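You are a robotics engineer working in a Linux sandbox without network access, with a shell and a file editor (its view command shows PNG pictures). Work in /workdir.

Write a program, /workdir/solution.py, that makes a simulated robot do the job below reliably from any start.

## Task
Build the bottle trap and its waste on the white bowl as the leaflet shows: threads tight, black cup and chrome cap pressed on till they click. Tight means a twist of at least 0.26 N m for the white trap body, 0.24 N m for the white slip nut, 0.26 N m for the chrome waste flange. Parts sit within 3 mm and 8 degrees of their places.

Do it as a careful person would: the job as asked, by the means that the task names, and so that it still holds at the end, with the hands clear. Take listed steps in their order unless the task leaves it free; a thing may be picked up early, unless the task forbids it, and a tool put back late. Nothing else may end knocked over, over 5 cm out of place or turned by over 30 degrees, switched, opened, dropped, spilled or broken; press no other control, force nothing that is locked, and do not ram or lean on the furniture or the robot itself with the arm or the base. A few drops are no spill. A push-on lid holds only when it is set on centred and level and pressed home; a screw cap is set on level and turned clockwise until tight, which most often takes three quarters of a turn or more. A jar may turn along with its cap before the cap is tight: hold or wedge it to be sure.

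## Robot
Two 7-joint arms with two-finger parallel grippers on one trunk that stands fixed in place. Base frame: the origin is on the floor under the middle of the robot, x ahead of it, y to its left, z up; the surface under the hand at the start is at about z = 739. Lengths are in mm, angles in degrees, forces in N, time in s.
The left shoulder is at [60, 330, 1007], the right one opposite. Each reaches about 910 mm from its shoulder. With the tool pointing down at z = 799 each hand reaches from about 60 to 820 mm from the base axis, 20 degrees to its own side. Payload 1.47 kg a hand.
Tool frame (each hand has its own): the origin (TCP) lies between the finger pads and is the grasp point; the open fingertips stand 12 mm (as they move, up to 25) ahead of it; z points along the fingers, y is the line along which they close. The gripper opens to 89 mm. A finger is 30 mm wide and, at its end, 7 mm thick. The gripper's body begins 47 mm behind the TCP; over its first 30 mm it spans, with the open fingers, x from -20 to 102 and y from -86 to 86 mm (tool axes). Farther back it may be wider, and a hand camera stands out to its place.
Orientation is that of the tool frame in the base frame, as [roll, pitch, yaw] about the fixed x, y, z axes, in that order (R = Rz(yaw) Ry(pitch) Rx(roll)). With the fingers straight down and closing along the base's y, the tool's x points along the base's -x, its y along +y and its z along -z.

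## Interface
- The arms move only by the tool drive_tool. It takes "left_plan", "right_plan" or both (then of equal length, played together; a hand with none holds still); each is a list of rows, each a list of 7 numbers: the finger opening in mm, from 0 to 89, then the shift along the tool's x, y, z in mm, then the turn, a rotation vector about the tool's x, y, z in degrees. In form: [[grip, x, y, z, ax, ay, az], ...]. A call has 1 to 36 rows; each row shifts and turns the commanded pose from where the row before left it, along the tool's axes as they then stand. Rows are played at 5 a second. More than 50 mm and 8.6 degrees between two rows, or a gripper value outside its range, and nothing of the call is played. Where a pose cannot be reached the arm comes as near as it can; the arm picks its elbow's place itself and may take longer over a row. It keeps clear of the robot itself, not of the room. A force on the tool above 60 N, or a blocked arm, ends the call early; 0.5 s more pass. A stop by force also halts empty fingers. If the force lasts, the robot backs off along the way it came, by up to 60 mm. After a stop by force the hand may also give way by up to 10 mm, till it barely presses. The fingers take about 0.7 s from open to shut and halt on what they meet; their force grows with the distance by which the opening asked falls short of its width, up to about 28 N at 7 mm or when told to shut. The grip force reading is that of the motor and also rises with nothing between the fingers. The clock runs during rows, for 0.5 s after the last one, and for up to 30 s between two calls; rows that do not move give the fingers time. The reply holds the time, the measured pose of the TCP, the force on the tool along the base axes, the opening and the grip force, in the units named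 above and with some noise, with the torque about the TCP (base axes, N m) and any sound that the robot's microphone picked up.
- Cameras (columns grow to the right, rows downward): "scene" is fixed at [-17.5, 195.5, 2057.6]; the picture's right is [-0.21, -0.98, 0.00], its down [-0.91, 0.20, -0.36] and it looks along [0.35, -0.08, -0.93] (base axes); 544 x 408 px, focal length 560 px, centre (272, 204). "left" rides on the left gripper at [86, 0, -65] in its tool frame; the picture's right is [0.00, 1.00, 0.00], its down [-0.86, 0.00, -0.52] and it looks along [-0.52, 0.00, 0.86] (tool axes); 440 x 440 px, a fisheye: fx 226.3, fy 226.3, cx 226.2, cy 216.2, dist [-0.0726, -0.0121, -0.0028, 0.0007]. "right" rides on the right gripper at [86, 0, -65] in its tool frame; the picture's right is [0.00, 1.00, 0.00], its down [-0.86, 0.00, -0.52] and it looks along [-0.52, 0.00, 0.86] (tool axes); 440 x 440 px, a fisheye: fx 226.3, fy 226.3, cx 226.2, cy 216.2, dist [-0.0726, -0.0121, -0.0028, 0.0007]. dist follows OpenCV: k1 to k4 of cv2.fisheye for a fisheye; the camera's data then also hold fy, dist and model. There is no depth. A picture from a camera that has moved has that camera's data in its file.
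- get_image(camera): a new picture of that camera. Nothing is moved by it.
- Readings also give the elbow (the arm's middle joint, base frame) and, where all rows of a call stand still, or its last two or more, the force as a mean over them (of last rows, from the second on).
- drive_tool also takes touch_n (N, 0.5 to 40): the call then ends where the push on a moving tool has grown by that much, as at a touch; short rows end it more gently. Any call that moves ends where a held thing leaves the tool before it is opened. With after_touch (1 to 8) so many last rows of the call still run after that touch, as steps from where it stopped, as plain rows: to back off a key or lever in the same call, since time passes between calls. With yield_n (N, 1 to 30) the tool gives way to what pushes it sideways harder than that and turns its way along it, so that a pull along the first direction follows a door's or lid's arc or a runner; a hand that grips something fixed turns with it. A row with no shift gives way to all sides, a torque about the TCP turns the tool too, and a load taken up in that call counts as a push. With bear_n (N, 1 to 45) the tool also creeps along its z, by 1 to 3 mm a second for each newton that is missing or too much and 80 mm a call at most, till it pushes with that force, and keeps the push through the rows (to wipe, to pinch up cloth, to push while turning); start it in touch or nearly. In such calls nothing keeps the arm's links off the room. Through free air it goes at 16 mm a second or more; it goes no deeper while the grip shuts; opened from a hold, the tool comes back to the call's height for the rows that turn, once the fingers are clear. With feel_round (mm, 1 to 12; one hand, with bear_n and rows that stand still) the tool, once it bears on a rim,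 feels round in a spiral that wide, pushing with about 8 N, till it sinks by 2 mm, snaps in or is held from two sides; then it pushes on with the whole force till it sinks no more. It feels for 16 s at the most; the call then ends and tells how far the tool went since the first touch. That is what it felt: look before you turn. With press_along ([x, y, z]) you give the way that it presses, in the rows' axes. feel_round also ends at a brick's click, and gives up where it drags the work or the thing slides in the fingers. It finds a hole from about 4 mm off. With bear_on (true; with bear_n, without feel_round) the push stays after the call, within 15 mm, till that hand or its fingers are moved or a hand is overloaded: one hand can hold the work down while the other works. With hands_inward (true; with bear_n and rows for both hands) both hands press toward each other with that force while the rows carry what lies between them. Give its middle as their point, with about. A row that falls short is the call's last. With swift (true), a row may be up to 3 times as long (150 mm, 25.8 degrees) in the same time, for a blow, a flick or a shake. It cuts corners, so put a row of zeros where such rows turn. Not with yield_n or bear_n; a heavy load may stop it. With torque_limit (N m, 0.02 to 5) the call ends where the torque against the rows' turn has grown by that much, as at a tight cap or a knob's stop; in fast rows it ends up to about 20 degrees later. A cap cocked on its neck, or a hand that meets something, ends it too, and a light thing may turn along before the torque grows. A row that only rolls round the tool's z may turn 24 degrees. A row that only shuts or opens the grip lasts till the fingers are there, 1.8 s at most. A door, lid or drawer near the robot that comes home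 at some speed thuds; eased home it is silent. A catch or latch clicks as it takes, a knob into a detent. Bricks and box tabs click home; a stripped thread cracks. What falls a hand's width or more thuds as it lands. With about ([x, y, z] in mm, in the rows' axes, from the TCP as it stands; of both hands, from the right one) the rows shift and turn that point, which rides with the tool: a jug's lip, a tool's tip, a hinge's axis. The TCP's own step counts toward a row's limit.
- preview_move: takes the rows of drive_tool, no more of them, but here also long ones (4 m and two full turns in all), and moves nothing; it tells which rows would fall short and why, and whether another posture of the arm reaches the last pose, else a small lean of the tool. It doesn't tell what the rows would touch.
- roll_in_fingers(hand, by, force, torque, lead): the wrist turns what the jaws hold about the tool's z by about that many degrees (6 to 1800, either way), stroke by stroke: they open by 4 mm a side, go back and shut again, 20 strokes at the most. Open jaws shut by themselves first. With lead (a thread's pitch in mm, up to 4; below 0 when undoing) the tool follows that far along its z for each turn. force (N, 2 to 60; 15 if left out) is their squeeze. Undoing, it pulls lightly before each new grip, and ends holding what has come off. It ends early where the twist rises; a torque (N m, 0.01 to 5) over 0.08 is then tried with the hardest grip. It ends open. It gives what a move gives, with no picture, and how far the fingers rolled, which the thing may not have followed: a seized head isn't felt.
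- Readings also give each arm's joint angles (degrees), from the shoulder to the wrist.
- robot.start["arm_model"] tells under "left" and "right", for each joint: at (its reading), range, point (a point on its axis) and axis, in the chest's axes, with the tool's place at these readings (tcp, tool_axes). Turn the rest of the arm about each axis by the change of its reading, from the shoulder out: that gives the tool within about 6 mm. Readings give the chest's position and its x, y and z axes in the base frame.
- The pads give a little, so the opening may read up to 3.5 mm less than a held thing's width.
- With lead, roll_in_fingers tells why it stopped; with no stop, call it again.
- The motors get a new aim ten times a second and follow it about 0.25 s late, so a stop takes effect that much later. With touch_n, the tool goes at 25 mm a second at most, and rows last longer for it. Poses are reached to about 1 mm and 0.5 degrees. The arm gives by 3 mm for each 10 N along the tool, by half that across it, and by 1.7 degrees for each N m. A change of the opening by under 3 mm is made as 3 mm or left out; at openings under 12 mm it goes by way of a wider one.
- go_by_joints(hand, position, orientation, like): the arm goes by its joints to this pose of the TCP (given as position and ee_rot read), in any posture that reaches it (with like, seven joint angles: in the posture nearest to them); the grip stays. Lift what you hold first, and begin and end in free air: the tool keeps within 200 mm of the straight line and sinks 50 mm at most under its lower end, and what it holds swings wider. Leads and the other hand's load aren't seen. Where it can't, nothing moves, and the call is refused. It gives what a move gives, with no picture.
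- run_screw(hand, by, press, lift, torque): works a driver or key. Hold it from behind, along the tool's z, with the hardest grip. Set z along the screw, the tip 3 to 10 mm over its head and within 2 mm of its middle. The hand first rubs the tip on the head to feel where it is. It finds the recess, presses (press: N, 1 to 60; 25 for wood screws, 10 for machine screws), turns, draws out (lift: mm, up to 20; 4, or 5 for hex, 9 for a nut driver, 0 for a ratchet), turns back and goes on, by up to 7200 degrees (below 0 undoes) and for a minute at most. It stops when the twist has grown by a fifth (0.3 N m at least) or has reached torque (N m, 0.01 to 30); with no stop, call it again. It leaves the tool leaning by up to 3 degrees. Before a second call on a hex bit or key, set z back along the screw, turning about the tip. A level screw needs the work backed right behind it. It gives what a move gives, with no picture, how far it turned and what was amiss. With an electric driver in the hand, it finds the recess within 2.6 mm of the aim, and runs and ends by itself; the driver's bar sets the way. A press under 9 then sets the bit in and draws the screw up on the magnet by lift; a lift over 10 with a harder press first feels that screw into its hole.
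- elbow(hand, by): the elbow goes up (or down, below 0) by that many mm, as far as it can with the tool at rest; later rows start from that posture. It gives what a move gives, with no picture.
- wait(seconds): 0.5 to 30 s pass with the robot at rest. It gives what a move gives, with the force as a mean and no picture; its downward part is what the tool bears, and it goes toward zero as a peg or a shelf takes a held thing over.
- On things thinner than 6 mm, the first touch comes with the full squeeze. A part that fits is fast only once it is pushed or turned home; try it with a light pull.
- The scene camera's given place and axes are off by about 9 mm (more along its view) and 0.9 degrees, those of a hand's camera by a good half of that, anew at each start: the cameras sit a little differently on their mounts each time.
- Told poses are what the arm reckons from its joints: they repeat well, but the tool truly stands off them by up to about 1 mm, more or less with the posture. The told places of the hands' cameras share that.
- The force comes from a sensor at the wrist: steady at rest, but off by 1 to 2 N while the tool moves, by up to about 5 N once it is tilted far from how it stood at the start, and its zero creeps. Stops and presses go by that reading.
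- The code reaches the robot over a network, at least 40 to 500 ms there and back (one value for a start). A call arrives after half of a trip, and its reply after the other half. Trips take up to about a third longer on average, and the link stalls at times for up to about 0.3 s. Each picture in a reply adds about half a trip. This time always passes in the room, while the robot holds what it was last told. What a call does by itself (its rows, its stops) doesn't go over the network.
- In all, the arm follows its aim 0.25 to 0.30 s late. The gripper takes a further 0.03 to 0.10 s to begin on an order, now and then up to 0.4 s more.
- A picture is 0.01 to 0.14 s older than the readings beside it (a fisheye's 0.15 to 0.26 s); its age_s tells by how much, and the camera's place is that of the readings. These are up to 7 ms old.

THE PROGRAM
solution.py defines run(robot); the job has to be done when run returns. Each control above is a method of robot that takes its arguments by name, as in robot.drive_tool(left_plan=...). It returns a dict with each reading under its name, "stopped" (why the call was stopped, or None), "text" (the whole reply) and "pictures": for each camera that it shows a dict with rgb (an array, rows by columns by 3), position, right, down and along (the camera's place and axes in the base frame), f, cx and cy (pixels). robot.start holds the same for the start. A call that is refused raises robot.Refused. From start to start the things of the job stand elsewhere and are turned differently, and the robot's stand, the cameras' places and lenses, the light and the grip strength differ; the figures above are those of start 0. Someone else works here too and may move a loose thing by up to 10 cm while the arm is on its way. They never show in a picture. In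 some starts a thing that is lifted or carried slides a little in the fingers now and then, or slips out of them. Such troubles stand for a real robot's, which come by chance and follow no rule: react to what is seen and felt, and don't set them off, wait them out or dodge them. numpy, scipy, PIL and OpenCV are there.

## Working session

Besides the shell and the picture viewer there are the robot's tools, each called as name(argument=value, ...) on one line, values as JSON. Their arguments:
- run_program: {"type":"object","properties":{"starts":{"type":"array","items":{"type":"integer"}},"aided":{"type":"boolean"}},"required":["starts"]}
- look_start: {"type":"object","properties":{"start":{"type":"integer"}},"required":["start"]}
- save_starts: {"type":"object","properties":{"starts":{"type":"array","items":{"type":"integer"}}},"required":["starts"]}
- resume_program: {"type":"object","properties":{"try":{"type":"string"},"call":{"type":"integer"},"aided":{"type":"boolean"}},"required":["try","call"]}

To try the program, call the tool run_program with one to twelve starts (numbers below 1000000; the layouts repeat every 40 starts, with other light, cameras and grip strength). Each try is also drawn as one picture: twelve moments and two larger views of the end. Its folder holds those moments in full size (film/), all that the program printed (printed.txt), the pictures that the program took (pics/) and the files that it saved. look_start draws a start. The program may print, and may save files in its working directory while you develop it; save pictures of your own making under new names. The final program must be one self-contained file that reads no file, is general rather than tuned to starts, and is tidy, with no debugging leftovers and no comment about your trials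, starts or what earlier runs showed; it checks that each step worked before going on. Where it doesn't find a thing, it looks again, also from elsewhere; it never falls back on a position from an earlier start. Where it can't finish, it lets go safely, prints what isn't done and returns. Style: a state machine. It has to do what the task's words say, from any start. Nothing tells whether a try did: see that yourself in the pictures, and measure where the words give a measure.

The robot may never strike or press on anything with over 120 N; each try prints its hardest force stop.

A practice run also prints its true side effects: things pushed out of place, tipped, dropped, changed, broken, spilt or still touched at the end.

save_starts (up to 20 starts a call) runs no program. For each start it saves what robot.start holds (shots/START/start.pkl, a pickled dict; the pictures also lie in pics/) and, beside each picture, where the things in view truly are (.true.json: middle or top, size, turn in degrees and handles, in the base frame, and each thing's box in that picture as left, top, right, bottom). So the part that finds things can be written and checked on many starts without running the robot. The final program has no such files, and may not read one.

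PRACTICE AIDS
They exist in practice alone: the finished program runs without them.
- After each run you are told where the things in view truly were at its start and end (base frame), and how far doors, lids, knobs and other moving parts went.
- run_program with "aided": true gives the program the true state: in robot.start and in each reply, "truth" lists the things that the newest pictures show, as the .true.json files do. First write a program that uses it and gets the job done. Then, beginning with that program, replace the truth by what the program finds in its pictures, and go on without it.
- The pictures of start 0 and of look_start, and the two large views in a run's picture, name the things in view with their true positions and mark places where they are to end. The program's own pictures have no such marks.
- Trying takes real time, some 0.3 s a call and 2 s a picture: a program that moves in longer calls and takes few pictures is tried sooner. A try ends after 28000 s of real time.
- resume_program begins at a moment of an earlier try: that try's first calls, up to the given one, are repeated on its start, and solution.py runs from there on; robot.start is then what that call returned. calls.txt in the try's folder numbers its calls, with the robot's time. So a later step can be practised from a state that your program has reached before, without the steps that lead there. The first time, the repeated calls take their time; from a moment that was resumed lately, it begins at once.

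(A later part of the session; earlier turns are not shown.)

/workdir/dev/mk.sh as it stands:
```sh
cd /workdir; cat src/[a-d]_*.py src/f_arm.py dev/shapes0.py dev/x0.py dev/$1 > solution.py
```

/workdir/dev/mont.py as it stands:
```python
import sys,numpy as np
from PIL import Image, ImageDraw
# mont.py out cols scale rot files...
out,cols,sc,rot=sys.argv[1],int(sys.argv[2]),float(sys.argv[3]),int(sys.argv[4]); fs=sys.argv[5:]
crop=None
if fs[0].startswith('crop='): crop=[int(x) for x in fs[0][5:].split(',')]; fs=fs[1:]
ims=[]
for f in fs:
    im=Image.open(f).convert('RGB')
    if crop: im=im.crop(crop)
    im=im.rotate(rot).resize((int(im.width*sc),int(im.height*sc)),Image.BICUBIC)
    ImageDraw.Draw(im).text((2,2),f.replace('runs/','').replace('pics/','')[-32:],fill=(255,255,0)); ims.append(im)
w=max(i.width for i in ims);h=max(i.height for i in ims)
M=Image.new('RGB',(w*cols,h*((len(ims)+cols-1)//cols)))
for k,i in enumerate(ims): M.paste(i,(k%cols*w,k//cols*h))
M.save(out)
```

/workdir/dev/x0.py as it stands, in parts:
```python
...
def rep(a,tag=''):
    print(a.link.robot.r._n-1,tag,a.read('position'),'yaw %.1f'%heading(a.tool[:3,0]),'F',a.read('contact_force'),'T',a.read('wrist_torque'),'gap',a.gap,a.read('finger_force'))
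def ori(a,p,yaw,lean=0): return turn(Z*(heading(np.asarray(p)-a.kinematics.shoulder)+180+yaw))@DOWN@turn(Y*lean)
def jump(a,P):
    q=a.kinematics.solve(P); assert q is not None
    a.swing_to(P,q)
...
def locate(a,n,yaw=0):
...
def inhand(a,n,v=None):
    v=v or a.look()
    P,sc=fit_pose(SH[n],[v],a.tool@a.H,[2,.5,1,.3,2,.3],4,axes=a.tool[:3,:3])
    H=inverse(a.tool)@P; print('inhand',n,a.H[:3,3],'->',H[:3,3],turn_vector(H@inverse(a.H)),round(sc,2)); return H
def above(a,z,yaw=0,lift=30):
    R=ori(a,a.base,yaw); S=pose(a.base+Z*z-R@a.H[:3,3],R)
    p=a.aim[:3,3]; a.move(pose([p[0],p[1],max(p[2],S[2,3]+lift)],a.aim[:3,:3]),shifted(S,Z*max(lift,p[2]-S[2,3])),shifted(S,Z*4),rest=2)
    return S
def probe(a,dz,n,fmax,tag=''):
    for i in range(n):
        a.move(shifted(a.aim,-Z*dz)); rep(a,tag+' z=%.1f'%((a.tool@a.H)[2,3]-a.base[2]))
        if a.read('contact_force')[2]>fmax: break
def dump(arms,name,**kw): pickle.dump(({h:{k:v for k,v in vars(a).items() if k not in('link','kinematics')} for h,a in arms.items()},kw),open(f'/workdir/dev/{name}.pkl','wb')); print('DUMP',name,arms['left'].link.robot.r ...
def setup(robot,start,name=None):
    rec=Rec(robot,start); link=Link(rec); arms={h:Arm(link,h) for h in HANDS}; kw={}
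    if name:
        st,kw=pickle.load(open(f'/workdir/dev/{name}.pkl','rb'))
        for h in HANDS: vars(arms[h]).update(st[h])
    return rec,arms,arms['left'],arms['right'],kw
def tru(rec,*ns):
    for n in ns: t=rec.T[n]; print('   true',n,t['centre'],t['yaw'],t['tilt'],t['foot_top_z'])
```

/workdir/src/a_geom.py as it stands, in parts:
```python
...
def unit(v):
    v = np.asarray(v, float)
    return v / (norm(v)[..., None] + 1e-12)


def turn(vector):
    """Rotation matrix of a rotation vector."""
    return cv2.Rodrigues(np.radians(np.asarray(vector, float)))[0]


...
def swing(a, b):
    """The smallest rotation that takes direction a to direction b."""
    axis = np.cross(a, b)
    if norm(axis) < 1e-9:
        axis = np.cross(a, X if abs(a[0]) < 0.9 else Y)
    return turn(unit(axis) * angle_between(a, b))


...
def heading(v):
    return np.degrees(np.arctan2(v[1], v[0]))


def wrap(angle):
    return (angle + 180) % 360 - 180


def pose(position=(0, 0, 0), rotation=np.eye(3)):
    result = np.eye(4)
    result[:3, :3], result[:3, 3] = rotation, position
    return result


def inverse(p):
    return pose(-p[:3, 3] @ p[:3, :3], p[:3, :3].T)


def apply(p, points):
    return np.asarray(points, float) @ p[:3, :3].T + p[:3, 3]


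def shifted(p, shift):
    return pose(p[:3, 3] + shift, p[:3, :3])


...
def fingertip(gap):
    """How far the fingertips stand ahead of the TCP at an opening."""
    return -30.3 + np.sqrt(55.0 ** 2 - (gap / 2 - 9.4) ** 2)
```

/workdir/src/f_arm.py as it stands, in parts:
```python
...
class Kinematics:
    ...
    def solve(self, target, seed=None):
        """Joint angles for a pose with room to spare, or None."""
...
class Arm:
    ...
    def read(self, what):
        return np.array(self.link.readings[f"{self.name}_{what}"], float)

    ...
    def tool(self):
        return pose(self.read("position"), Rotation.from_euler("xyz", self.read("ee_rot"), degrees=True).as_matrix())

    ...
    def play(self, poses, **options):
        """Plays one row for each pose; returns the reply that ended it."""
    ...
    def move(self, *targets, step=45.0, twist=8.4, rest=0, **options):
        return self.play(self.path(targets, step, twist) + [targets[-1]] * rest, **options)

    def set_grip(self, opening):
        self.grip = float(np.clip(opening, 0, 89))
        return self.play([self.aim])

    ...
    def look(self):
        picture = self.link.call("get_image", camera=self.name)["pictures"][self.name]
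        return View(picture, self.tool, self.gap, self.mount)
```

resume_program(try="008_start4", call=26, aided=true)

```text
start 4: the program ran to its end; ended at 148 s after 101 calls; force stops 0; side effects: tr seal is still touched; picture: runs/010_start4/film.png
truly, at the start (base frame, mm): green bowl seal middle [615.0, 60.0, 756.0], turned 135.0 degrees; grey inlet pipe middle [547.0, -109.0, 799.0], turned -69.0 degrees; blue cone washer middle [371.0, 266.0, 756.0], turned -57.0 degrees; yellow basin gasket middle [373.0, -126.0, 757.0], turned 146.0 degrees; teal hair catcher middle [392.0, -222.0, 773.0], turned -165.0 degrees; white trap body middle [543.0, 231.0, 776.0], turned -42.0 degrees; white slip nut middle [348.0, -42.0, 761.0], turned -105.0 degrees; black waste cup middle [568.0, -322.0, 774.0], turned 61.0 degrees; chrome waste flange middle [464.0, -309.0, 767.0], turned -160.0 degrees; chrome waste cap middle [493.0, -206.0, 761.0], turned 85.0 degrees; white trap bowl middle [532.0, -13.0, 779.0], turned -89.0 degrees; trap parts board middle [487.0, -13.0, 755.0], turned -89.0 degrees
truly, at the end (base frame, mm): green bowl seal middle [379.0, 262.0, 878.0], turned 143.0 degrees; grey inlet pipe middle [547.0, -109.0, 799.0], turned -69.0 degrees; blue cone washer middle [388.0, 255.0, 756.0], turned -51.0 degrees; yellow basin gasket middle [373.0, -126.0, 757.0], turned 146.0 degrees; teal hair catcher middle [392.0, -222.0, 773.0], turned -165.0 degrees; white trap body middle [544.0, 230.0, 776.0], turned -42.0 degrees; white slip nut middle [349.0, -42.0, 761.0], turned -105.0 degrees; black waste cup middle [568.0, -322.0, 774.0], turned 61.0 degrees; chrome waste flange middle [464.0, -309.0, 767.0],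 turned -160.0 degrees; chrome waste cap middle [493.0, -207.0, 761.0], turned 85.0 degrees; trap parts board middle [487.0, -14.0, 755.0], turned -89.0 degrees; white trap bowl middle [532.0, -13.0, 779.0], turned -89.0 degrees
locate green bowl seal [614.51  59.96 751.43] 0.86
green bowl seal 48 (48.3, 0.2) 47.9 0.1 [-0.4 -0.1  2.2] [615.0, 60.0, 756.0] 2 [52.0, 52.0, 9.0]
green bowl seal 44 (45.8, 7.6) 44.8 5.2 [-0.7 -0.6  4.6] [614.0, 62.0, 757.0] 3 [52.0, 52.0, 9.0]
green bowl seal 40 (43.0, 9.4) 42.3 6.6 [-0.4 -0.5  4.7] [614.0, 62.0, 757.0] 2 [52.0, 52.0, 9.0]
green bowl seal 36 (38.5, 9.5) 36.8 4.9 [ 2.3 -1.5  3.3] [612.0, 64.0, 757.0] 2 [52.0, 52.0, 9.0]
  # 26 drive_tool ['stopped in row 1 (left hand): the held thing left the tool; the commanded pose is now the measured one']
green bowl seal 32 (31.5, 0.5) 31.8 1.5 [ 1.4 -1.5  4. ] [611.0, 66.0, 758.0] 6 [52.0, 52.0, 9.0]
green bowl seal 28 (28.7, 1.4) 28.3 1.9 [ 1.3 -2.   3.6] [611.0, 67.0, 756.0] 0 [52.0, 52.0, 9.0]
green bowl seal 24 (24.5, 1.8) 24.5 1.7 [ 1.7 -1.8  3.8] [609.0, 69.0, 756.0] 0 [52.0, 52.0, 9.0]
green bowl seal 20 (19.9, 1.6) 19.9 1.2 [ 1.5 -2.2  3.8] [607.0, 71.0, 756.0] 0 [52.0, 52.0, 9.0]
locate green bowl seal [605.81  69.74 751.45] 0.87
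50  [617.3  53.  780.5] yaw 34.4 F [-0.3 -0.1 -0.1] T [ 0.01 -0.04  0.  ] gap 19.2 0.0
52 grasp [617.2  53.1 780.4] yaw 34.4 F [-0.2  0.   0. ] T [ 0.   -0.04 -0.01] gap 10.8 28.5
inhand green bowl seal [  0.   -20.17  28.95] -> [  0.24 -20.35  28.69] [ 0.06 -0.21 -0.  ] 0.8
   true green bowl seal [605.0, 70.0, 787.0] 133.0 1 [782.0, 792.0]
locate blue cone washer [371.46 266.18 751.53] 0.86
blue cone washer 38 (38.8, 1.0) 38.8 1.0 [-2.1  1.9 -1.2] [375.0, 264.0, 769.0] 55 [42.0, 42.0, 9.0]
blue cone washer 34 (34.6, 2.2) 34.3 1.8 [-3.1  3.7 -1.9] [374.0, 265.0, 770.0] 62 [42.0, 42.0, 9.0]
blue cone washer 30 (31.1, 4.3) 31.1 3.5 [-4.6  6.3 -2.6] [373.0, 266.0, 771.0] 67 [42.0, 42.0, 9.0]
blue cone washer 26 (28.0, 5.2) 28.0 4.7 [-5.7  8.2 -2.9] [372.0, 267.0, 771.0] 73 [42.0, 42.0, 9.0]
blue cone washer 22 (24.5, 6.9) 24.1 5.7 [-7.1  9.1 -2.9] [371.0, 269.0, 772.0] 79 [42.0, 42.0, 9.0]
locate blue cone washer [387.37 255.03 751.35] 0.87
  # 95 drive_tool ["stopped in row 6 (left hand): the force on the tool changed by as much as was asked; the commanded pose now lies on the row's line, as far along as the tool got"]
94  [397.3 246.2 787.6] yaw 47.1 F [-0.2 -0.1 -0.2] T [ 0.01 -0.03 -0.01] gap 18.5 0.2
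96 grasp [397.3 246.1 787.6] yaw 47.1 F [-0.1  0.1  0. ] T [-0.02 -0.02 -0.01] gap 10.8 28.0
inhand blue cone washer [ -0.22 -13.41  36.22] -> [  2.35 -13.95  35.7 ] [ 0.04  1.45 -0.  ] 0.48
   true blue cone washer [388.0, 255.0, 756.0] -51.0 0 [751.0, 760.0]
```

```bash
cd /workdir; d=$(ls -d runs/* | tail -1); head -c -1400 $d/printed.txt; python3 dev/mont.py dev/v.png 6 1.6 180 crop=126,190,326,330 $(ls $d/pics/*.png | grep -v 000_ | tail -n +4)
```

```text
locate green bowl seal [614.51  59.96 751.43] 0.86
green bowl seal 48 (48.3, 0.2) 47.9 0.1 [-0.4 -0.1  2.2] [615.0, 60.0, 756.0] 2 [52.0, 52.0, 9.0]
green bowl seal 44 (45.8, 7.6) 44.8 5.2 [-0.7 -0.6  4.6] [614.0, 62.0, 757.0] 3 [52.0, 52.0, 9.0]
green bowl seal 40 (43.0, 9.4) 42.3 6.6 [-0.4 -0.5  4.7] [614.0, 62.0, 757.0] 2 [52.0, 52.0, 9.0]
green bowl seal 36 (38.5, 9.5) 36.8 4.9 [ 2.3 -1.5  3.3] [612.0, 64.0, 757.0] 2 [52.0, 52.0, 9.0]
  # 26 drive_tool ['stopped in row 1 (left hand): the held thing left the tool; the commanded pose is now the measured one']
green bowl seal 32 (31.5, 0.5) 31.8 1.5 [ 1.4 -1.5  4. ] [611.0, 66.0, 758.0] 6 [52.0, 52.0, 9.0]
green bowl seal 28 (28.7, 1.4) 28.3 1.9 [ 1.3 -2.   3.6] [611.0, 67.0, 756.0] 0 [52.0, 52.0, 9.0]
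green bowl seal 24 (24.5, 1.8) 24.5 1.7 [ 1.7 -1.8  3.8] [609.0, 69.0, 756.0] 0 [52.0, 52.0, 9.0]
green bowl seal 20 (19.9, 1.6) 19.9 1.2 [ 1.5 -2.2  3.8] [607.0, 71.0, 756.0] 0 [52.0, 52.0, 9.0]
locate green bowl seal [605.81  69.74 751.45] 0.87
50  [617.3  53.  780.5] yaw 34.4 F [-0.3 -0.1 -0.1] T [ 0.01 -0.04  0.  ] gap 19.2 0
```

View /workdir/dev/v.png

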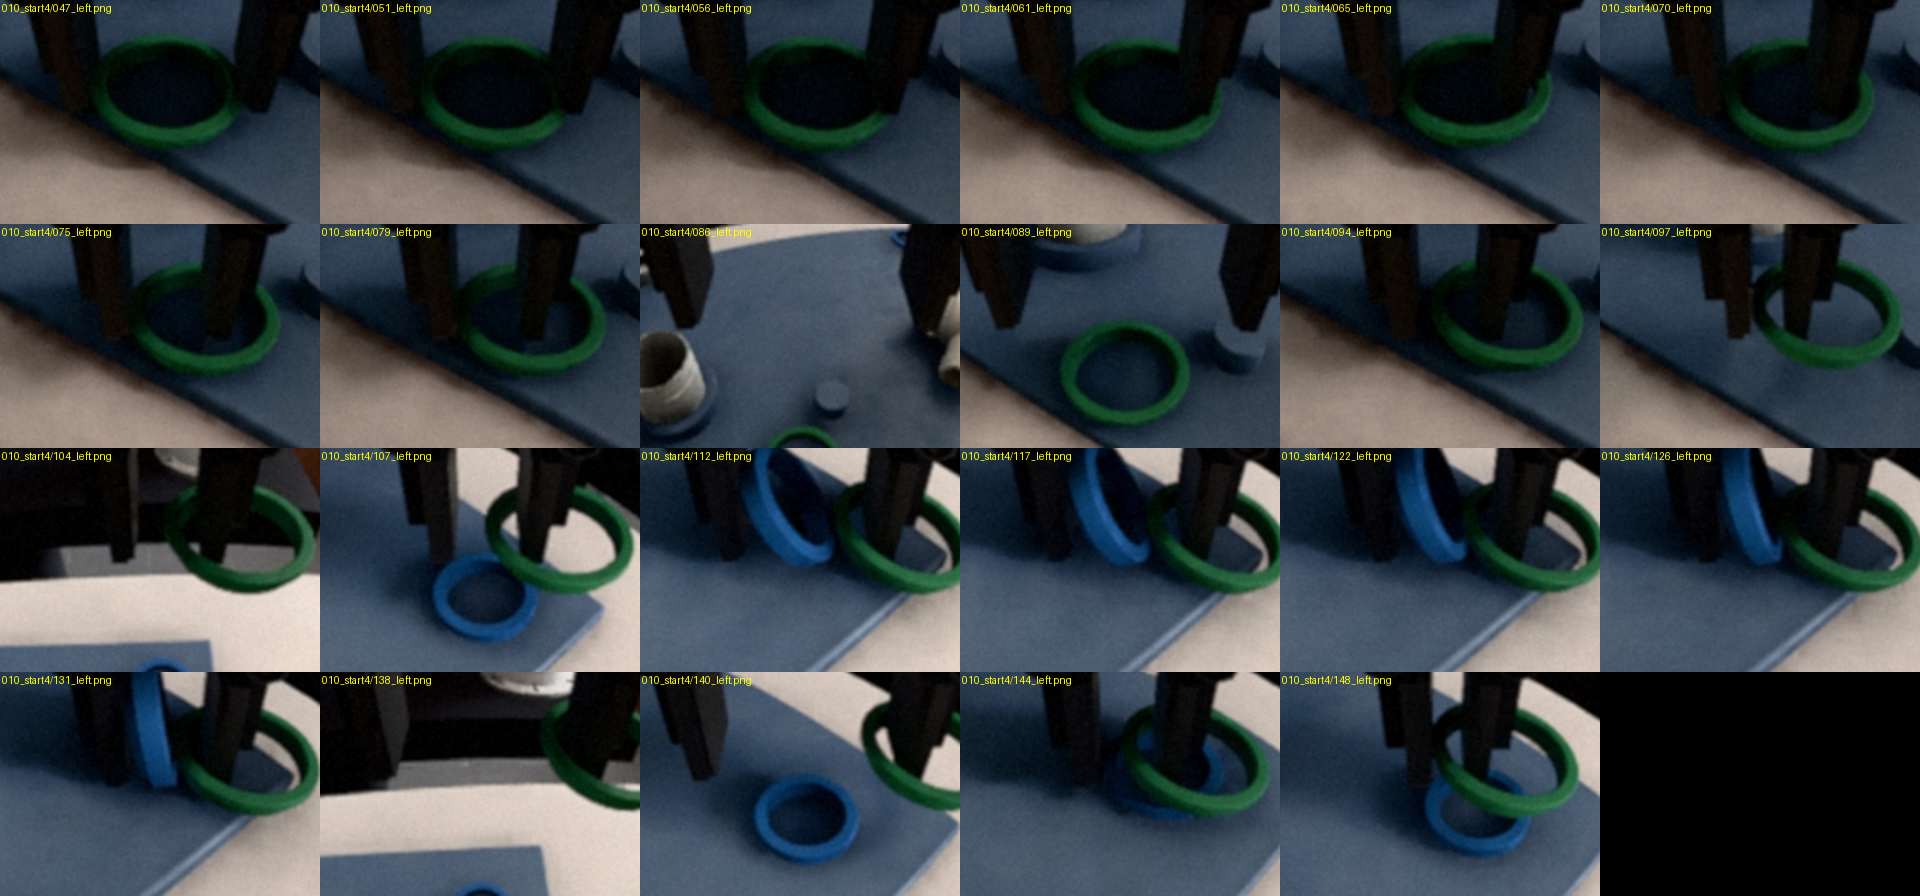

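```bash
cd /workdir/dev; cat >> x0.py <<'E'
def wallpick(a,n,w,ri,zc,extra,yaw=0,side=1):
    P=locate(a,n,yaw); Rr=a.aim[:3,:3]
    face=np.sqrt(ri**2-14.7**2); mid=(face+w/2)/2; op=w/2-face+extra
    G=pose(P[:3,3]+Z*(zc+fingertip(14))+Rr[:,1]*mid*side,Rr)
    a.set_grip(op); a.move(shifted(G,Z*10),rest=1); a.move(G,step=1.5,touch_n=2); rep(a); a.set_grip(0); rep(a,'grasp'); a.H=inverse(a.tool)@P
    a.move(shifted(G,Z*130),step=30); return op
def screw(a,n,deg=20,f=5,tq=.4):
    t0=a.read('wrist_torque')[2]
    for i in range(n):
        dz=np.clip((a.read('contact_force')[2]-f)*.3,-1,1)
        a.play([shifted(a.aim@pose(rotation=turn(Z*deg*k/2)),Z*dz) for k in (1,2)],torque_limit=tq); rep(a,'turn %d'%(deg*(i+1)))
        if a.read('wrist_torque')[2]-t0>tq*.8: break
E
cat > e7.py <<'E'
def run(robot):
    rec,arms,L,R,_=setup(robot,4,'s_cal'); L.look()
    n='green bowl seal'; op=wallpick(L,n,52,21.1,4.5,10,-30)
    S=above(L,56); inhand(L,n); L.move(shifted(L.aim,-Z*4)); probe(L,1,10,3); L.look(); L.set_grip(op); rep(L); L.move(shifted(L.aim,Z*30),rest=1); L.look(); tru(rec,n); L.move(shifted(L.aim,Z*80)); L.grip=89
    dump(arms,'s_seal')
    n='white trap body'; P=locate(L,n)
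    a=P[:3,2]; y=unit(np.cross(a,Z)); up=np.cross(y,a)
    z=-up*np.cos(np.radians(40))-a*np.sin(np.radians(40)); x=np.cross(y,z)
    if x[2]<0: x,y=-x,-y
    Rg=np.column_stack([x,y,z]); G=pose(apply(P,Z*81)-z*(fingertip(41)-8),Rg)
    L.move(shifted(L.aim,Z*100)); L.set_grip(62)
    jump(L,shifted(G,Z*150)); L.move(shifted(G,-z*40)); L.move(G,step=10); L.set_grip(0); L.H=inverse(L.tool)@P
    L.move(shifted(G,Z*200),step=30,rest=1)
    for yaw in range(0,360,15):
        S=pose(L.base+Z*60,turn(Z*yaw))@inverse(L.H); q=L.kinematics.solve(shifted(S,Z*80))
        if q is not None and abs(wrap(heading(S[:3,2])-10))<8: S0=S
    jump(L,shifted(S0,Z*80)); L.move(shifted(S0,Z*10),rest=2); L.H=inhand(L,n)
    W=L.aim@L.H; W=pose(L.base+Z*61,swing(W[:3,2],Z)@W[:3,:3]); L.move(W@inverse(L.H),rest=1)
    L.move(shifted(L.aim,-Z*14),step=1,touch_n=3); rep(L,'z=%.1f'%((L.tool@L.H)[2,3]-L.base[2]))
    L.set_grip(62); L.move(shifted(L.aim,-L.aim[:3,2]*40),rest=1); L.look(); tru(rec,n,'green bowl seal')
    L.move(shifted(L.aim,Z*60)); top=L.base+Z*136
    jump(L,pose(top+Z*90,ori(L,top,160))); L.move(shifted(L.aim,-Z*(90+15-23.5)),step=20,rest=1); L.set_grip(0); rep(L)
    dump(arms,'s_body1')
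    screw(L,16); L.look(); tru(rec,n,'white trap bowl')
    dump(arms,'s_body2')
E
sh mk.sh e7.py
```

```text
(no output)
```

resume_program(try="008_start4", call=26, aided=true)

```text
start 4: the program ran to its end; ended at 127 s after 64 calls; force stops 0; side effects: none; picture: runs/011_start4/film.png
truly, at the start (base frame, mm): green bowl seal middle [615.0, 60.0, 756.0], turned 135.0 degrees; grey inlet pipe middle [547.0, -109.0, 799.0], turned -69.0 degrees; blue cone washer middle [371.0, 266.0, 756.0], turned -57.0 degrees; yellow basin gasket middle [373.0, -126.0, 757.0], turned 146.0 degrees; teal hair catcher middle [392.0, -222.0, 773.0], turned -165.0 degrees; white trap body middle [543.0, 231.0, 776.0], turned -42.0 degrees; white slip nut middle [348.0, -42.0, 761.0], turned -105.0 degrees; black waste cup middle [568.0, -322.0, 774.0], turned 61.0 degrees; chrome waste flange middle [464.0, -309.0, 767.0], turned -160.0 degrees; chrome waste cap middle [493.0, -206.0, 761.0], turned 85.0 degrees; white trap bowl middle [532.0, -13.0, 779.0], turned -89.0 degrees; trap parts board middle [487.0, -13.0, 755.0], turned -89.0 degrees
truly, at the end (base frame, mm): green bowl seal middle [470.0, -39.0, 756.0], turned -55.0 degrees; grey inlet pipe middle [547.0, -109.0, 799.0], turned -69.0 degrees; blue cone washer middle [371.0, 266.0, 756.0], turned -57.0 degrees; yellow basin gasket middle [373.0, -126.0, 757.0], turned 146.0 degrees; teal hair catcher middle [392.0, -222.0, 773.0], turned -165.0 degrees; white trap body middle [533.0, 164.0, 776.0], turned -87.0 degrees; white slip nut middle [348.0, -42.0, 761.0], turned -105.0 degrees; black waste cup middle [568.0, -322.0, 774.0], turned 61.0 degrees; chrome waste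 flange middle [464.0, -309.0, 767.0], turned -160.0 degrees; chrome waste cap middle [493.0, -206.0, 761.0], turned 85.0 degrees; white trap bowl middle [533.0, -8.0, 785.0], turned -83.0 degrees; trap parts board middle [487.0, -13.0, 755.0], turned -89.0 degrees; trap leaflet middle [787.0, -21.0, 875.0], turned -88.0 degrees
  [519.3 -30.3 836.3] yaw -36.3 F [-1.  -1.2  2.3] T [ 0.02 -0.02 -0.02] gap 20.3 0.0
   true green bowl seal [535.0, -8.0, 838.0] 155.0 5 [831.0, 846.0]
DUMP s_seal 23
locate white trap body [562.03 270.48 781.45] 0.82
inhand white trap body [61.32  0.99 68.43] -> [63.5   0.43 66.96] [ 0.53  1.36 -0.41] 0.47
  # 41 drive_tool ["stopped in row 3 (left hand): the force on the tool changed by as much as was asked; the commanded pose now lies on the row's line, as far along as the tool got"]
40 z=63.7 [520.4 -16.9 906.7] yaw -169.5 F [0.4 0.8 1.7] T [-0.12 -0.05 -0.12] gap 51.4 28.3
   true white trap body [529.0, 9.0, 850.0] 89.0 14 [801.0, 898.0]
   true green bowl seal [512.0, -64.0, 918.0] 27.0 48 [893.0, 943.0]
47  [531.6 -12.5 896.3] yaw 123.8 F [ 0.1  0.  -0.3] T [ 0.    0.   -0.01] gap 0.0 22.6
DUMP s_body1 47
48 turn 20 [531.9 -13.6 895.3] yaw 103.7 F [0.1 0.1 0. ] T [-0.01  0.01 -0.01] gap 0.0 22.5
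49 turn 40 [531.6 -13.4 894.4] yaw 83.8 F [0.2 0.  0.1] T [0.   0.02 0.  ] gap 0.0 22.2
50 turn 60 [532.1 -13.  892.9] yaw 63.7 F [-0.2  0.  -0.4] T [ 0.   -0.03 -0.01] gap 0.0 22.4
51 turn 80 [532.4 -12.4 892.1] yaw 44.0 F [0.  0.5 0. ] T [-0.07  0.01 -0.02] gap 0.0 22.5
52 turn 100 [531.4 -13.5 891.4] yaw 23.6 F [ 0.   0.  -0.3] T [-0.01 -0.01 -0.01] gap 0.0 22.3
53 turn 120 [532.4 -12.7 890.2] yaw 3.9 F [-0.1 -0.2 -0.5] T [ 0.03 -0.01 -0.01] gap 0.0 22.5
54 turn 140 [531.6 -12.8 888.9] yaw -16.0 F [ 0.1  0.1 -0.1] T [-0.01  0.    0.  ] gap 0.0 22.7
55 turn 160 [531.6 -13.6 888. ] yaw -36.1 F [-0.1  0.2 -0.3] T [-0.02 -0.02  0.  ] gap 0.0 22.4
56 turn 180 [531.8 -13.3 887.3] yaw -56.3 F [-0.4  0.1 -0.3] T [-0.01 -0.06 -0.01] gap 0.0 22.5
57 turn 200 [532.  -12.8 886.4] yaw -76.2 F [-0.2  0.1 -0.2] T [-0.02 -0.03 -0.01] gap 0.0 22.0
58 turn 220 [532.1 -13.2 885.1] yaw -95.9 F [-0.3  0.1  0.1] T [-0.02 -0.04 -0.01] gap 0.0 22.6
59 turn 240 [532.2 -13.2 884.4] yaw -115.9 F [-0.2 -0.2  0. ] T [ 0.02 -0.04 -0.01] gap 0.0 22.7
60 turn 260 [531.5 -13.4 883.5] yaw -136.2 F [ 0.   0.2 -0.5] T [-0.02  0.   -0.01] gap 0.0 21.9
61 turn 280 [531.7 -13.  882.1] yaw -156.2 F [-0.2  0.1 -0.6] T [-0.02 -0.04 -0.01] gap 0.0 22.6
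62 turn 300 [532.3 -13.1 881.2] yaw -175.9 F [ 0.   0.2 -0.1] T [-0.04  0.   -0.01] gap 0.0 22.7
63 turn 320 [531.6 -13.5 880.8] yaw 164.1 F [-0.3  0.3 -0.2] T [-0.04 -0.05 -0.01] gap 0.0 22.6
   true white trap body [533.0, 164.0, 776.0] -87.0 95 [736.0, 817.0]
   true white trap bowl [533.0, -8.0, 785.0] -83.0 15 [749.0, 821.0]
DUMP s_body2 64
```

```bash
cd /workdir; d=$(ls -d runs/* | tail -1); head -c -2400 $d/printed.txt | cut -c1-200
```

```text
locate green bowl seal [614.52  60.24 750.85] 0.84
9  [597.6  48.9 780.4] yaw -55.9 F [-0.1 -0.3 -0.2] T [ 0.04 -0.03 -0.01] gap 20.6 0.0
10 grasp [597.5  49.  780.3] yaw -55.9 F [-0.3 -0.3 -0.2] T [ 0.04 -0.05  0.  ] gap 10.8 27.5
inhand green bowl seal [  0.29 -20.45  29.42] -> [  1.64 -19.91  28.68] [-0.77  4.45  0.03] 0.72
15  z=55.2 [519.4 -29.6 836.2] yaw -36.2 F [ 0.  -0.1 -0.1] T [ 0.01 -0.01  0.  ] gap 10.5 27.9
16  z=54.2 [519.4 -29.5 835.2] yaw -36.2 F [-0.1  0.1  0.2] T [-0.02 -0.03 -0.01] gap 10.5 27.9
17  z=54.2 [519.5 -29.6 835.2] yaw -36.2 F [-0.3  0.4  2. ] T [0.01 0.02 0.  ] gap 10.5 28.0
18  z=54.1 [519.5 -29.6 835.1] yaw -36.2 F [-1.   0.6  3.9] T [0.06 0.   0.01] gap 10.5 28.3
20  [519.3 -30.3 836.3] yaw -36.3 F [-1.  -1.2  2.3] T [ 0.02 -0.02 -0.02] gap 20.3 0.0
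   true green 
```

```bash
cd /workdir; d=$(ls -d runs/* | tail -1); python3 dev/mont.py dev/v.png 4 2 180 crop=106,130,346,350 $(ls $d/pics/*.png | grep -v 000_ | tail -n +4)
```

```text
(no output)
```

View /workdir/dev/v.png

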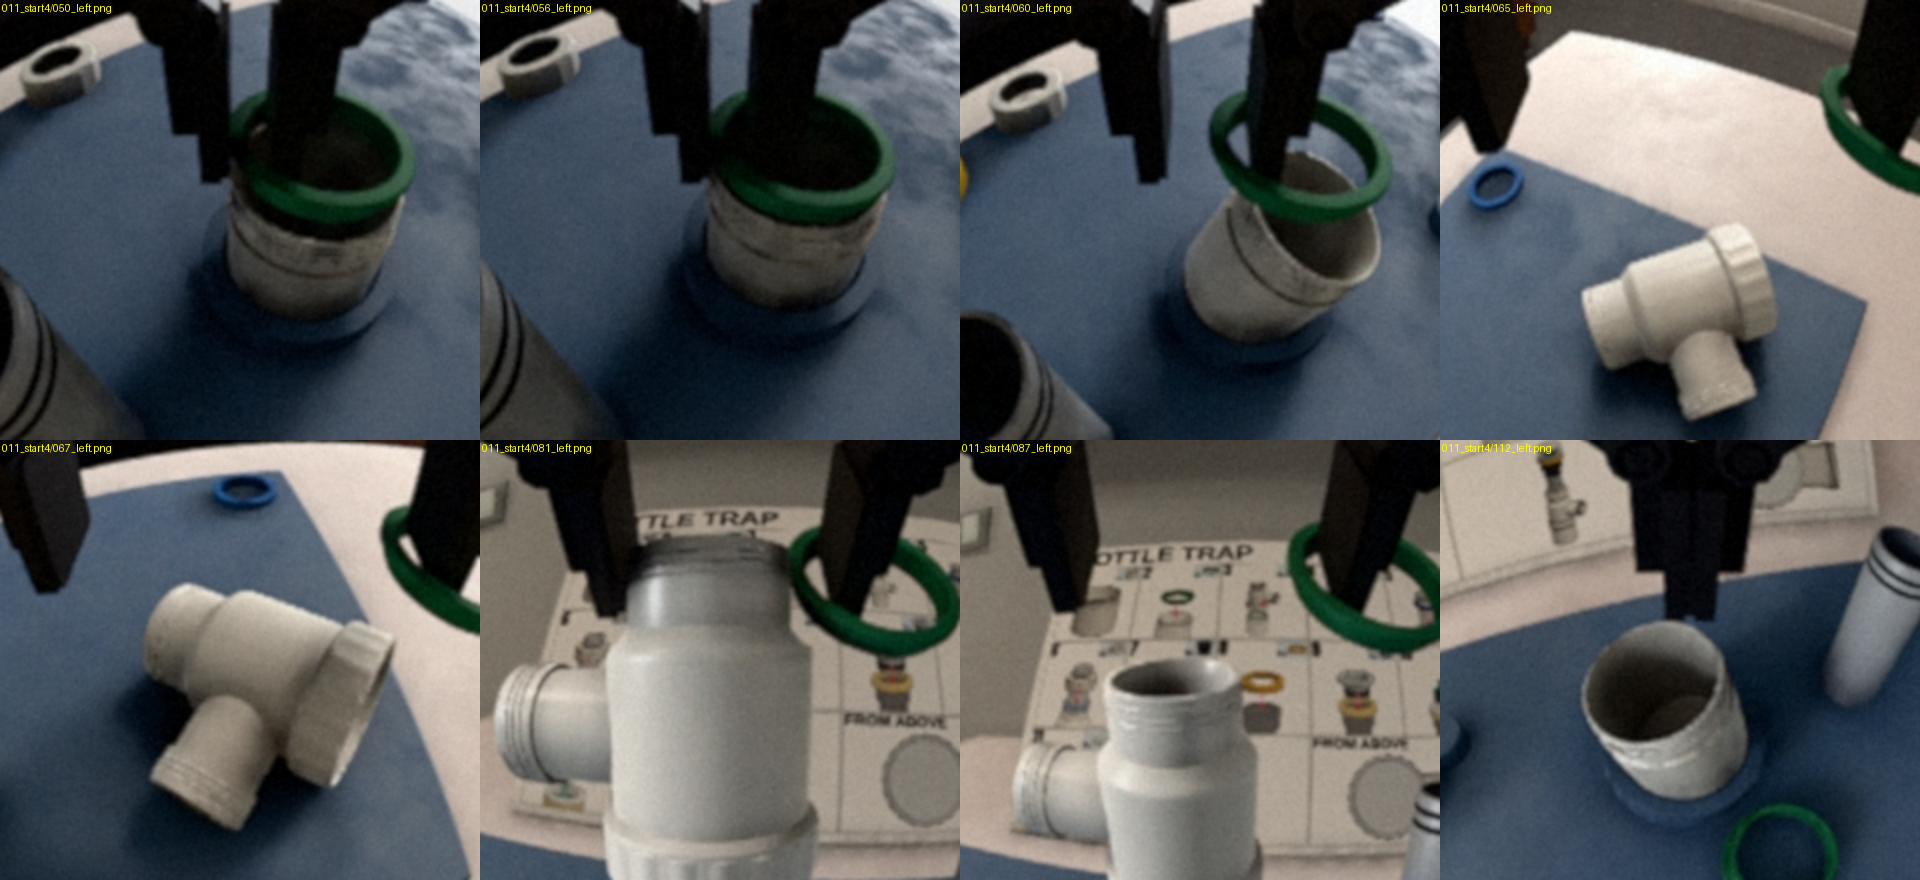

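```bash
cd /workdir/dev; cat > e8.py <<'E'
def run(robot):
    rec,arms,L,R,_=setup(robot,4,'s_cal'); L.aim=L.tool; L.grip=62
    top=L.base+Z*136; n='white trap body'
    L.move(pose(top+Z*8.5,ori(L,top,150)),step=20,rest=1); L.set_grip(0); rep(L)
    L.move(shifted(L.aim,-Z*1.5))
    for k in range(4):
        screw(L,4); L.look(); tru(rec,n,'white trap bowl')
        if L.read('wrist_torque')[2]>.32: break
    for f in (10,20,30,40):
        L.set_grip(52); L.move(L.aim@pose(rotation=turn(-Z*40))); L.set_grip(0); L.move(shifted(L.aim,-Z*f*.4)); screw(L,3,12,f); L.look(); tru(rec,n,'white trap bowl')
        L.move(shifted(L.aim,Z*f*.4))
E
sh mk.sh e8.py
```

```text
(no output)
```

resume_program(try="008_start4", call=90, aided=true)

```text
start 4: the program ran to its end; ended at 172 s after 59 calls; force stops 0; side effects: none; picture: runs/012_start4/film.png
truly, at the start (base frame, mm): green bowl seal middle [615.0, 60.0, 756.0], turned 135.0 degrees; grey inlet pipe middle [547.0, -109.0, 799.0], turned -69.0 degrees; blue cone washer middle [371.0, 266.0, 756.0], turned -57.0 degrees; yellow basin gasket middle [373.0, -126.0, 757.0], turned 146.0 degrees; teal hair catcher middle [392.0, -222.0, 773.0], turned -165.0 degrees; white trap body middle [543.0, 231.0, 776.0], turned -42.0 degrees; white slip nut middle [348.0, -42.0, 761.0], turned -105.0 degrees; black waste cup middle [568.0, -322.0, 774.0], turned 61.0 degrees; chrome waste flange middle [464.0, -309.0, 767.0], turned -160.0 degrees; chrome waste cap middle [493.0, -206.0, 761.0], turned 85.0 degrees; white trap bowl middle [532.0, -13.0, 779.0], turned -89.0 degrees; trap parts board middle [487.0, -13.0, 755.0], turned -89.0 degrees
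truly, at the end (base frame, mm): green bowl seal middle [617.0, 63.0, 756.0], turned 135.0 degrees; grey inlet pipe middle [547.0, -109.0, 799.0], turned -69.0 degrees; blue cone washer middle [371.0, 266.0, 756.0], turned -57.0 degrees; yellow basin gasket middle [373.0, -126.0, 757.0], turned 146.0 degrees; teal hair catcher middle [392.0, -222.0, 773.0], turned -165.0 degrees; white trap body middle [622.0, 204.0, 778.0], turned -113.0 degrees; white slip nut middle [348.0, -42.0, 761.0], turned -105.0 degrees; black waste cup middle [568.0, -322.0, 774.0], turned 61.0 degrees; chrome waste flange middle [464.0, -309.0, 767.0], turned -160.0 degrees; chrome waste cap middle [493.0, -206.0, 761.0], turned 85.0 degrees; white trap bowl middle [532.0, -13.0, 779.0], turned -89.0 degrees; trap parts board middle [487.0, -13.0, 755.0], turned -89.0 degrees; trap leaflet middle [787.0, -21.0, 875.0], turned -88.0 degrees
0.1] T [-0.03  0.   -0.01] gap 0.0 21.9
17 turn 80 [531.7 -12.4 883.3] yaw -125.8 F [-0.2  0.1 -0.2] T [-0.01 -0.04 -0.01] gap 0.0 21.8
   true white trap body [622.0, 204.0, 778.0] -113.0 120 [721.0, 834.0]
   true white trap bowl [532.0, -13.0, 779.0] -89.0 0 [751.0, 807.0]
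19 turn 20 [531.3 -13.7 881.9] yaw -146.2 F [-0.1  0.  -0.2] T [ 0.   -0.02 -0.01] gap 0.0 21.9
20 turn 40 [531.2 -12.8 881. ] yaw -165.8 F [0. 0. 0.] T [ 0.    0.   -0.01] gap 0.0 22.0
21 turn 60 [531.6 -13.  880. ] yaw 173.8 F [-0.3  0.1 -0.3] T [-0.02 -0.05 -0.01] gap 0.0 21.6
22 turn 80 [531.7 -12.2 878.6] yaw 154.1 F [-0.3 -0.1 -0.6] T [ 0.01 -0.05  0.  ] gap 0.0 21.9
   true white trap body [622.0, 204.0, 778.0] -113.0 120 [721.0, 834.0]
   true white trap bowl [532.0, -13.0, 779.0] -89.0 0 [751.0, 807.0]
28 turn 12 [531.3 -13.  873.9] yaw -177.9 F [-0.2 -0.1  0.1] T [-0.01 -0.04  0.  ] gap 0.0 22.9
29 turn 24 [531.2 -13.1 872.8] yaw 170.1 F [-0.7 -0.3 -0.2] T [ 0.02 -0.07 -0.02] gap 0.0 22.7
30 turn 36 [531.6 -13.3 871.6] yaw 158.2 F [ 0.   0.2 -0.3] T [-0.03 -0.02 -0.01] gap 0.0 22.7
   true white trap body [622.0, 204.0, 778.0] -113.0 120 [721.0, 834.0]
   true white trap bowl [532.0, -13.0, 779.0] -89.0 0 [751.0, 807.0]
37 turn 12 [531.9 -12.9 866.8] yaw -173.9 F [ 0.   0.1 -0.1] T [-0.01  0.01  0.  ] gap 0.0 22.4
38 turn 24 [531.  -12.5 866.1] yaw 174.2 F [ 0.1  0.3 -0.1] T [-0.04  0.01  0.  ] gap 0.0 22.4
39 turn 36 [531.7 -12.2 864.6] yaw 162.0 F [ 0.2  0.3 -0.2] T [-0.06  0.02 -0.02] gap 0.0 21.4
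   true white trap body [622.0, 204.0, 778.0] -113.0 120 [721.0, 834.0]
   true white trap bowl [532.0, -13.0, 779.0] -89.0 0 [751.0, 807.0]
46 turn 12 [531.4 -12.8 860.2] yaw -169.9 F [ 0.1  0.2 -0.3] T [-0.03  0.   -0.01] gap 0.0 22.9
47 turn 24 [531.4 -13.  859.1] yaw 178.3 F [-0.1  0.1  0. ] T [-0.02 -0.01 -0.01] gap 0.0 22.8
48 turn 36 [531.4 -13.5 858.3] yaw 165.9 F [0.1 0.1 0.1] T [-0.02  0.01 -0.01] gap 0.0 23.2
   true white trap body [622.0, 204.0, 778.0] -113.0 120 [721.0, 834.0]
   true white trap bowl [532.0, -13.0, 779.0] -89.0 0 [751.0, 807.0]
55 turn 12 [531.5 -12.5 852.7] yaw -165.9 F [-0.1  0.3  0.1] T [-0.05 -0.02 -0.02] gap 0.0 16.5
56 turn 24 [531.3 -12.7 851.7] yaw -178.0 F [-0.1  0.1 -0.2] T [-0.02 -0.02 -0.01] gap 0.0 15.7
57 turn 36 [531.8 -13.  851.2] yaw 170.3 F [ 0.3  0.3 -0.1] T [-0.05  0.03 -0.01] gap 0.0 16.3
   true white trap body [622.0, 204.0, 778.0] -113.0 120 [721.0, 834.0]
   true white trap bowl [532.0, -13.0, 779.0] -89.0 0 [751.0, 807.0]
```

```bash
cd /workdir; d=$(ls -d runs/* | tail -1); head -c -2900 $d/printed.txt | cut -c1-200
```

```text
2  [531.6 -12.7 896.5] yaw 113.9 F [ 0.   0.2 -0.1] T [-0.03  0.   -0.01] gap 0.0 22.0
4 turn 20 [531.4 -13.4 893.7] yaw 94.1 F [-0.1  0.  -0.3] T [ 0.   -0.03 -0.01] gap 0.0 21.8
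5 turn 40 [532.1 -12.3 892.8] yaw 73.8 F [-0.1  0.1 -0.3] T [ 0.   -0.03 -0.01] gap 0.0 22.1
6 turn 60 [531.6 -13.  891.7] yaw 53.9 F [ 0.1  0.  -0.3] T [-0.01  0.01 -0.01] gap 0.0 21.6
7 turn 80 [531.6 -13.4 890.6] yaw 33.9 F [ 0.   0.  -0.3] T [ 0.   -0.01 -0.01] gap 0.0 21.2
   true white trap body [622.0, 204.0, 778.0] -113.0 120 [721.0, 834.0]
   true white trap bowl [532.0, -13.0, 779.0] -89.0 0 [751.0, 807.0]
9 turn 20 [531.9 -12.6 889.3] yaw 14.2 F [-0.3  0.1 -0.2] T [-0.02 -0.04  0.  ] gap 0.0 21.5
10 turn 40 [531.8 -13.1 888.6] yaw -6.0 F [-0.1  0.3 -0.2] T [-0.05 -0.02 -0.01] gap 0.0 21.5
11 turn 60 [532.1 -12.6 887.3] yaw -26.0 F [ 0.   0.3 -0.1] T [-0.04 -0.01  0.  ] gap 0.0 21.3
12 turn 80 [531.6 -13.4 887.1] yaw -46.0 F [ 0.   0.3 -0.2] T [-0.04  0.   -0.01] 
```

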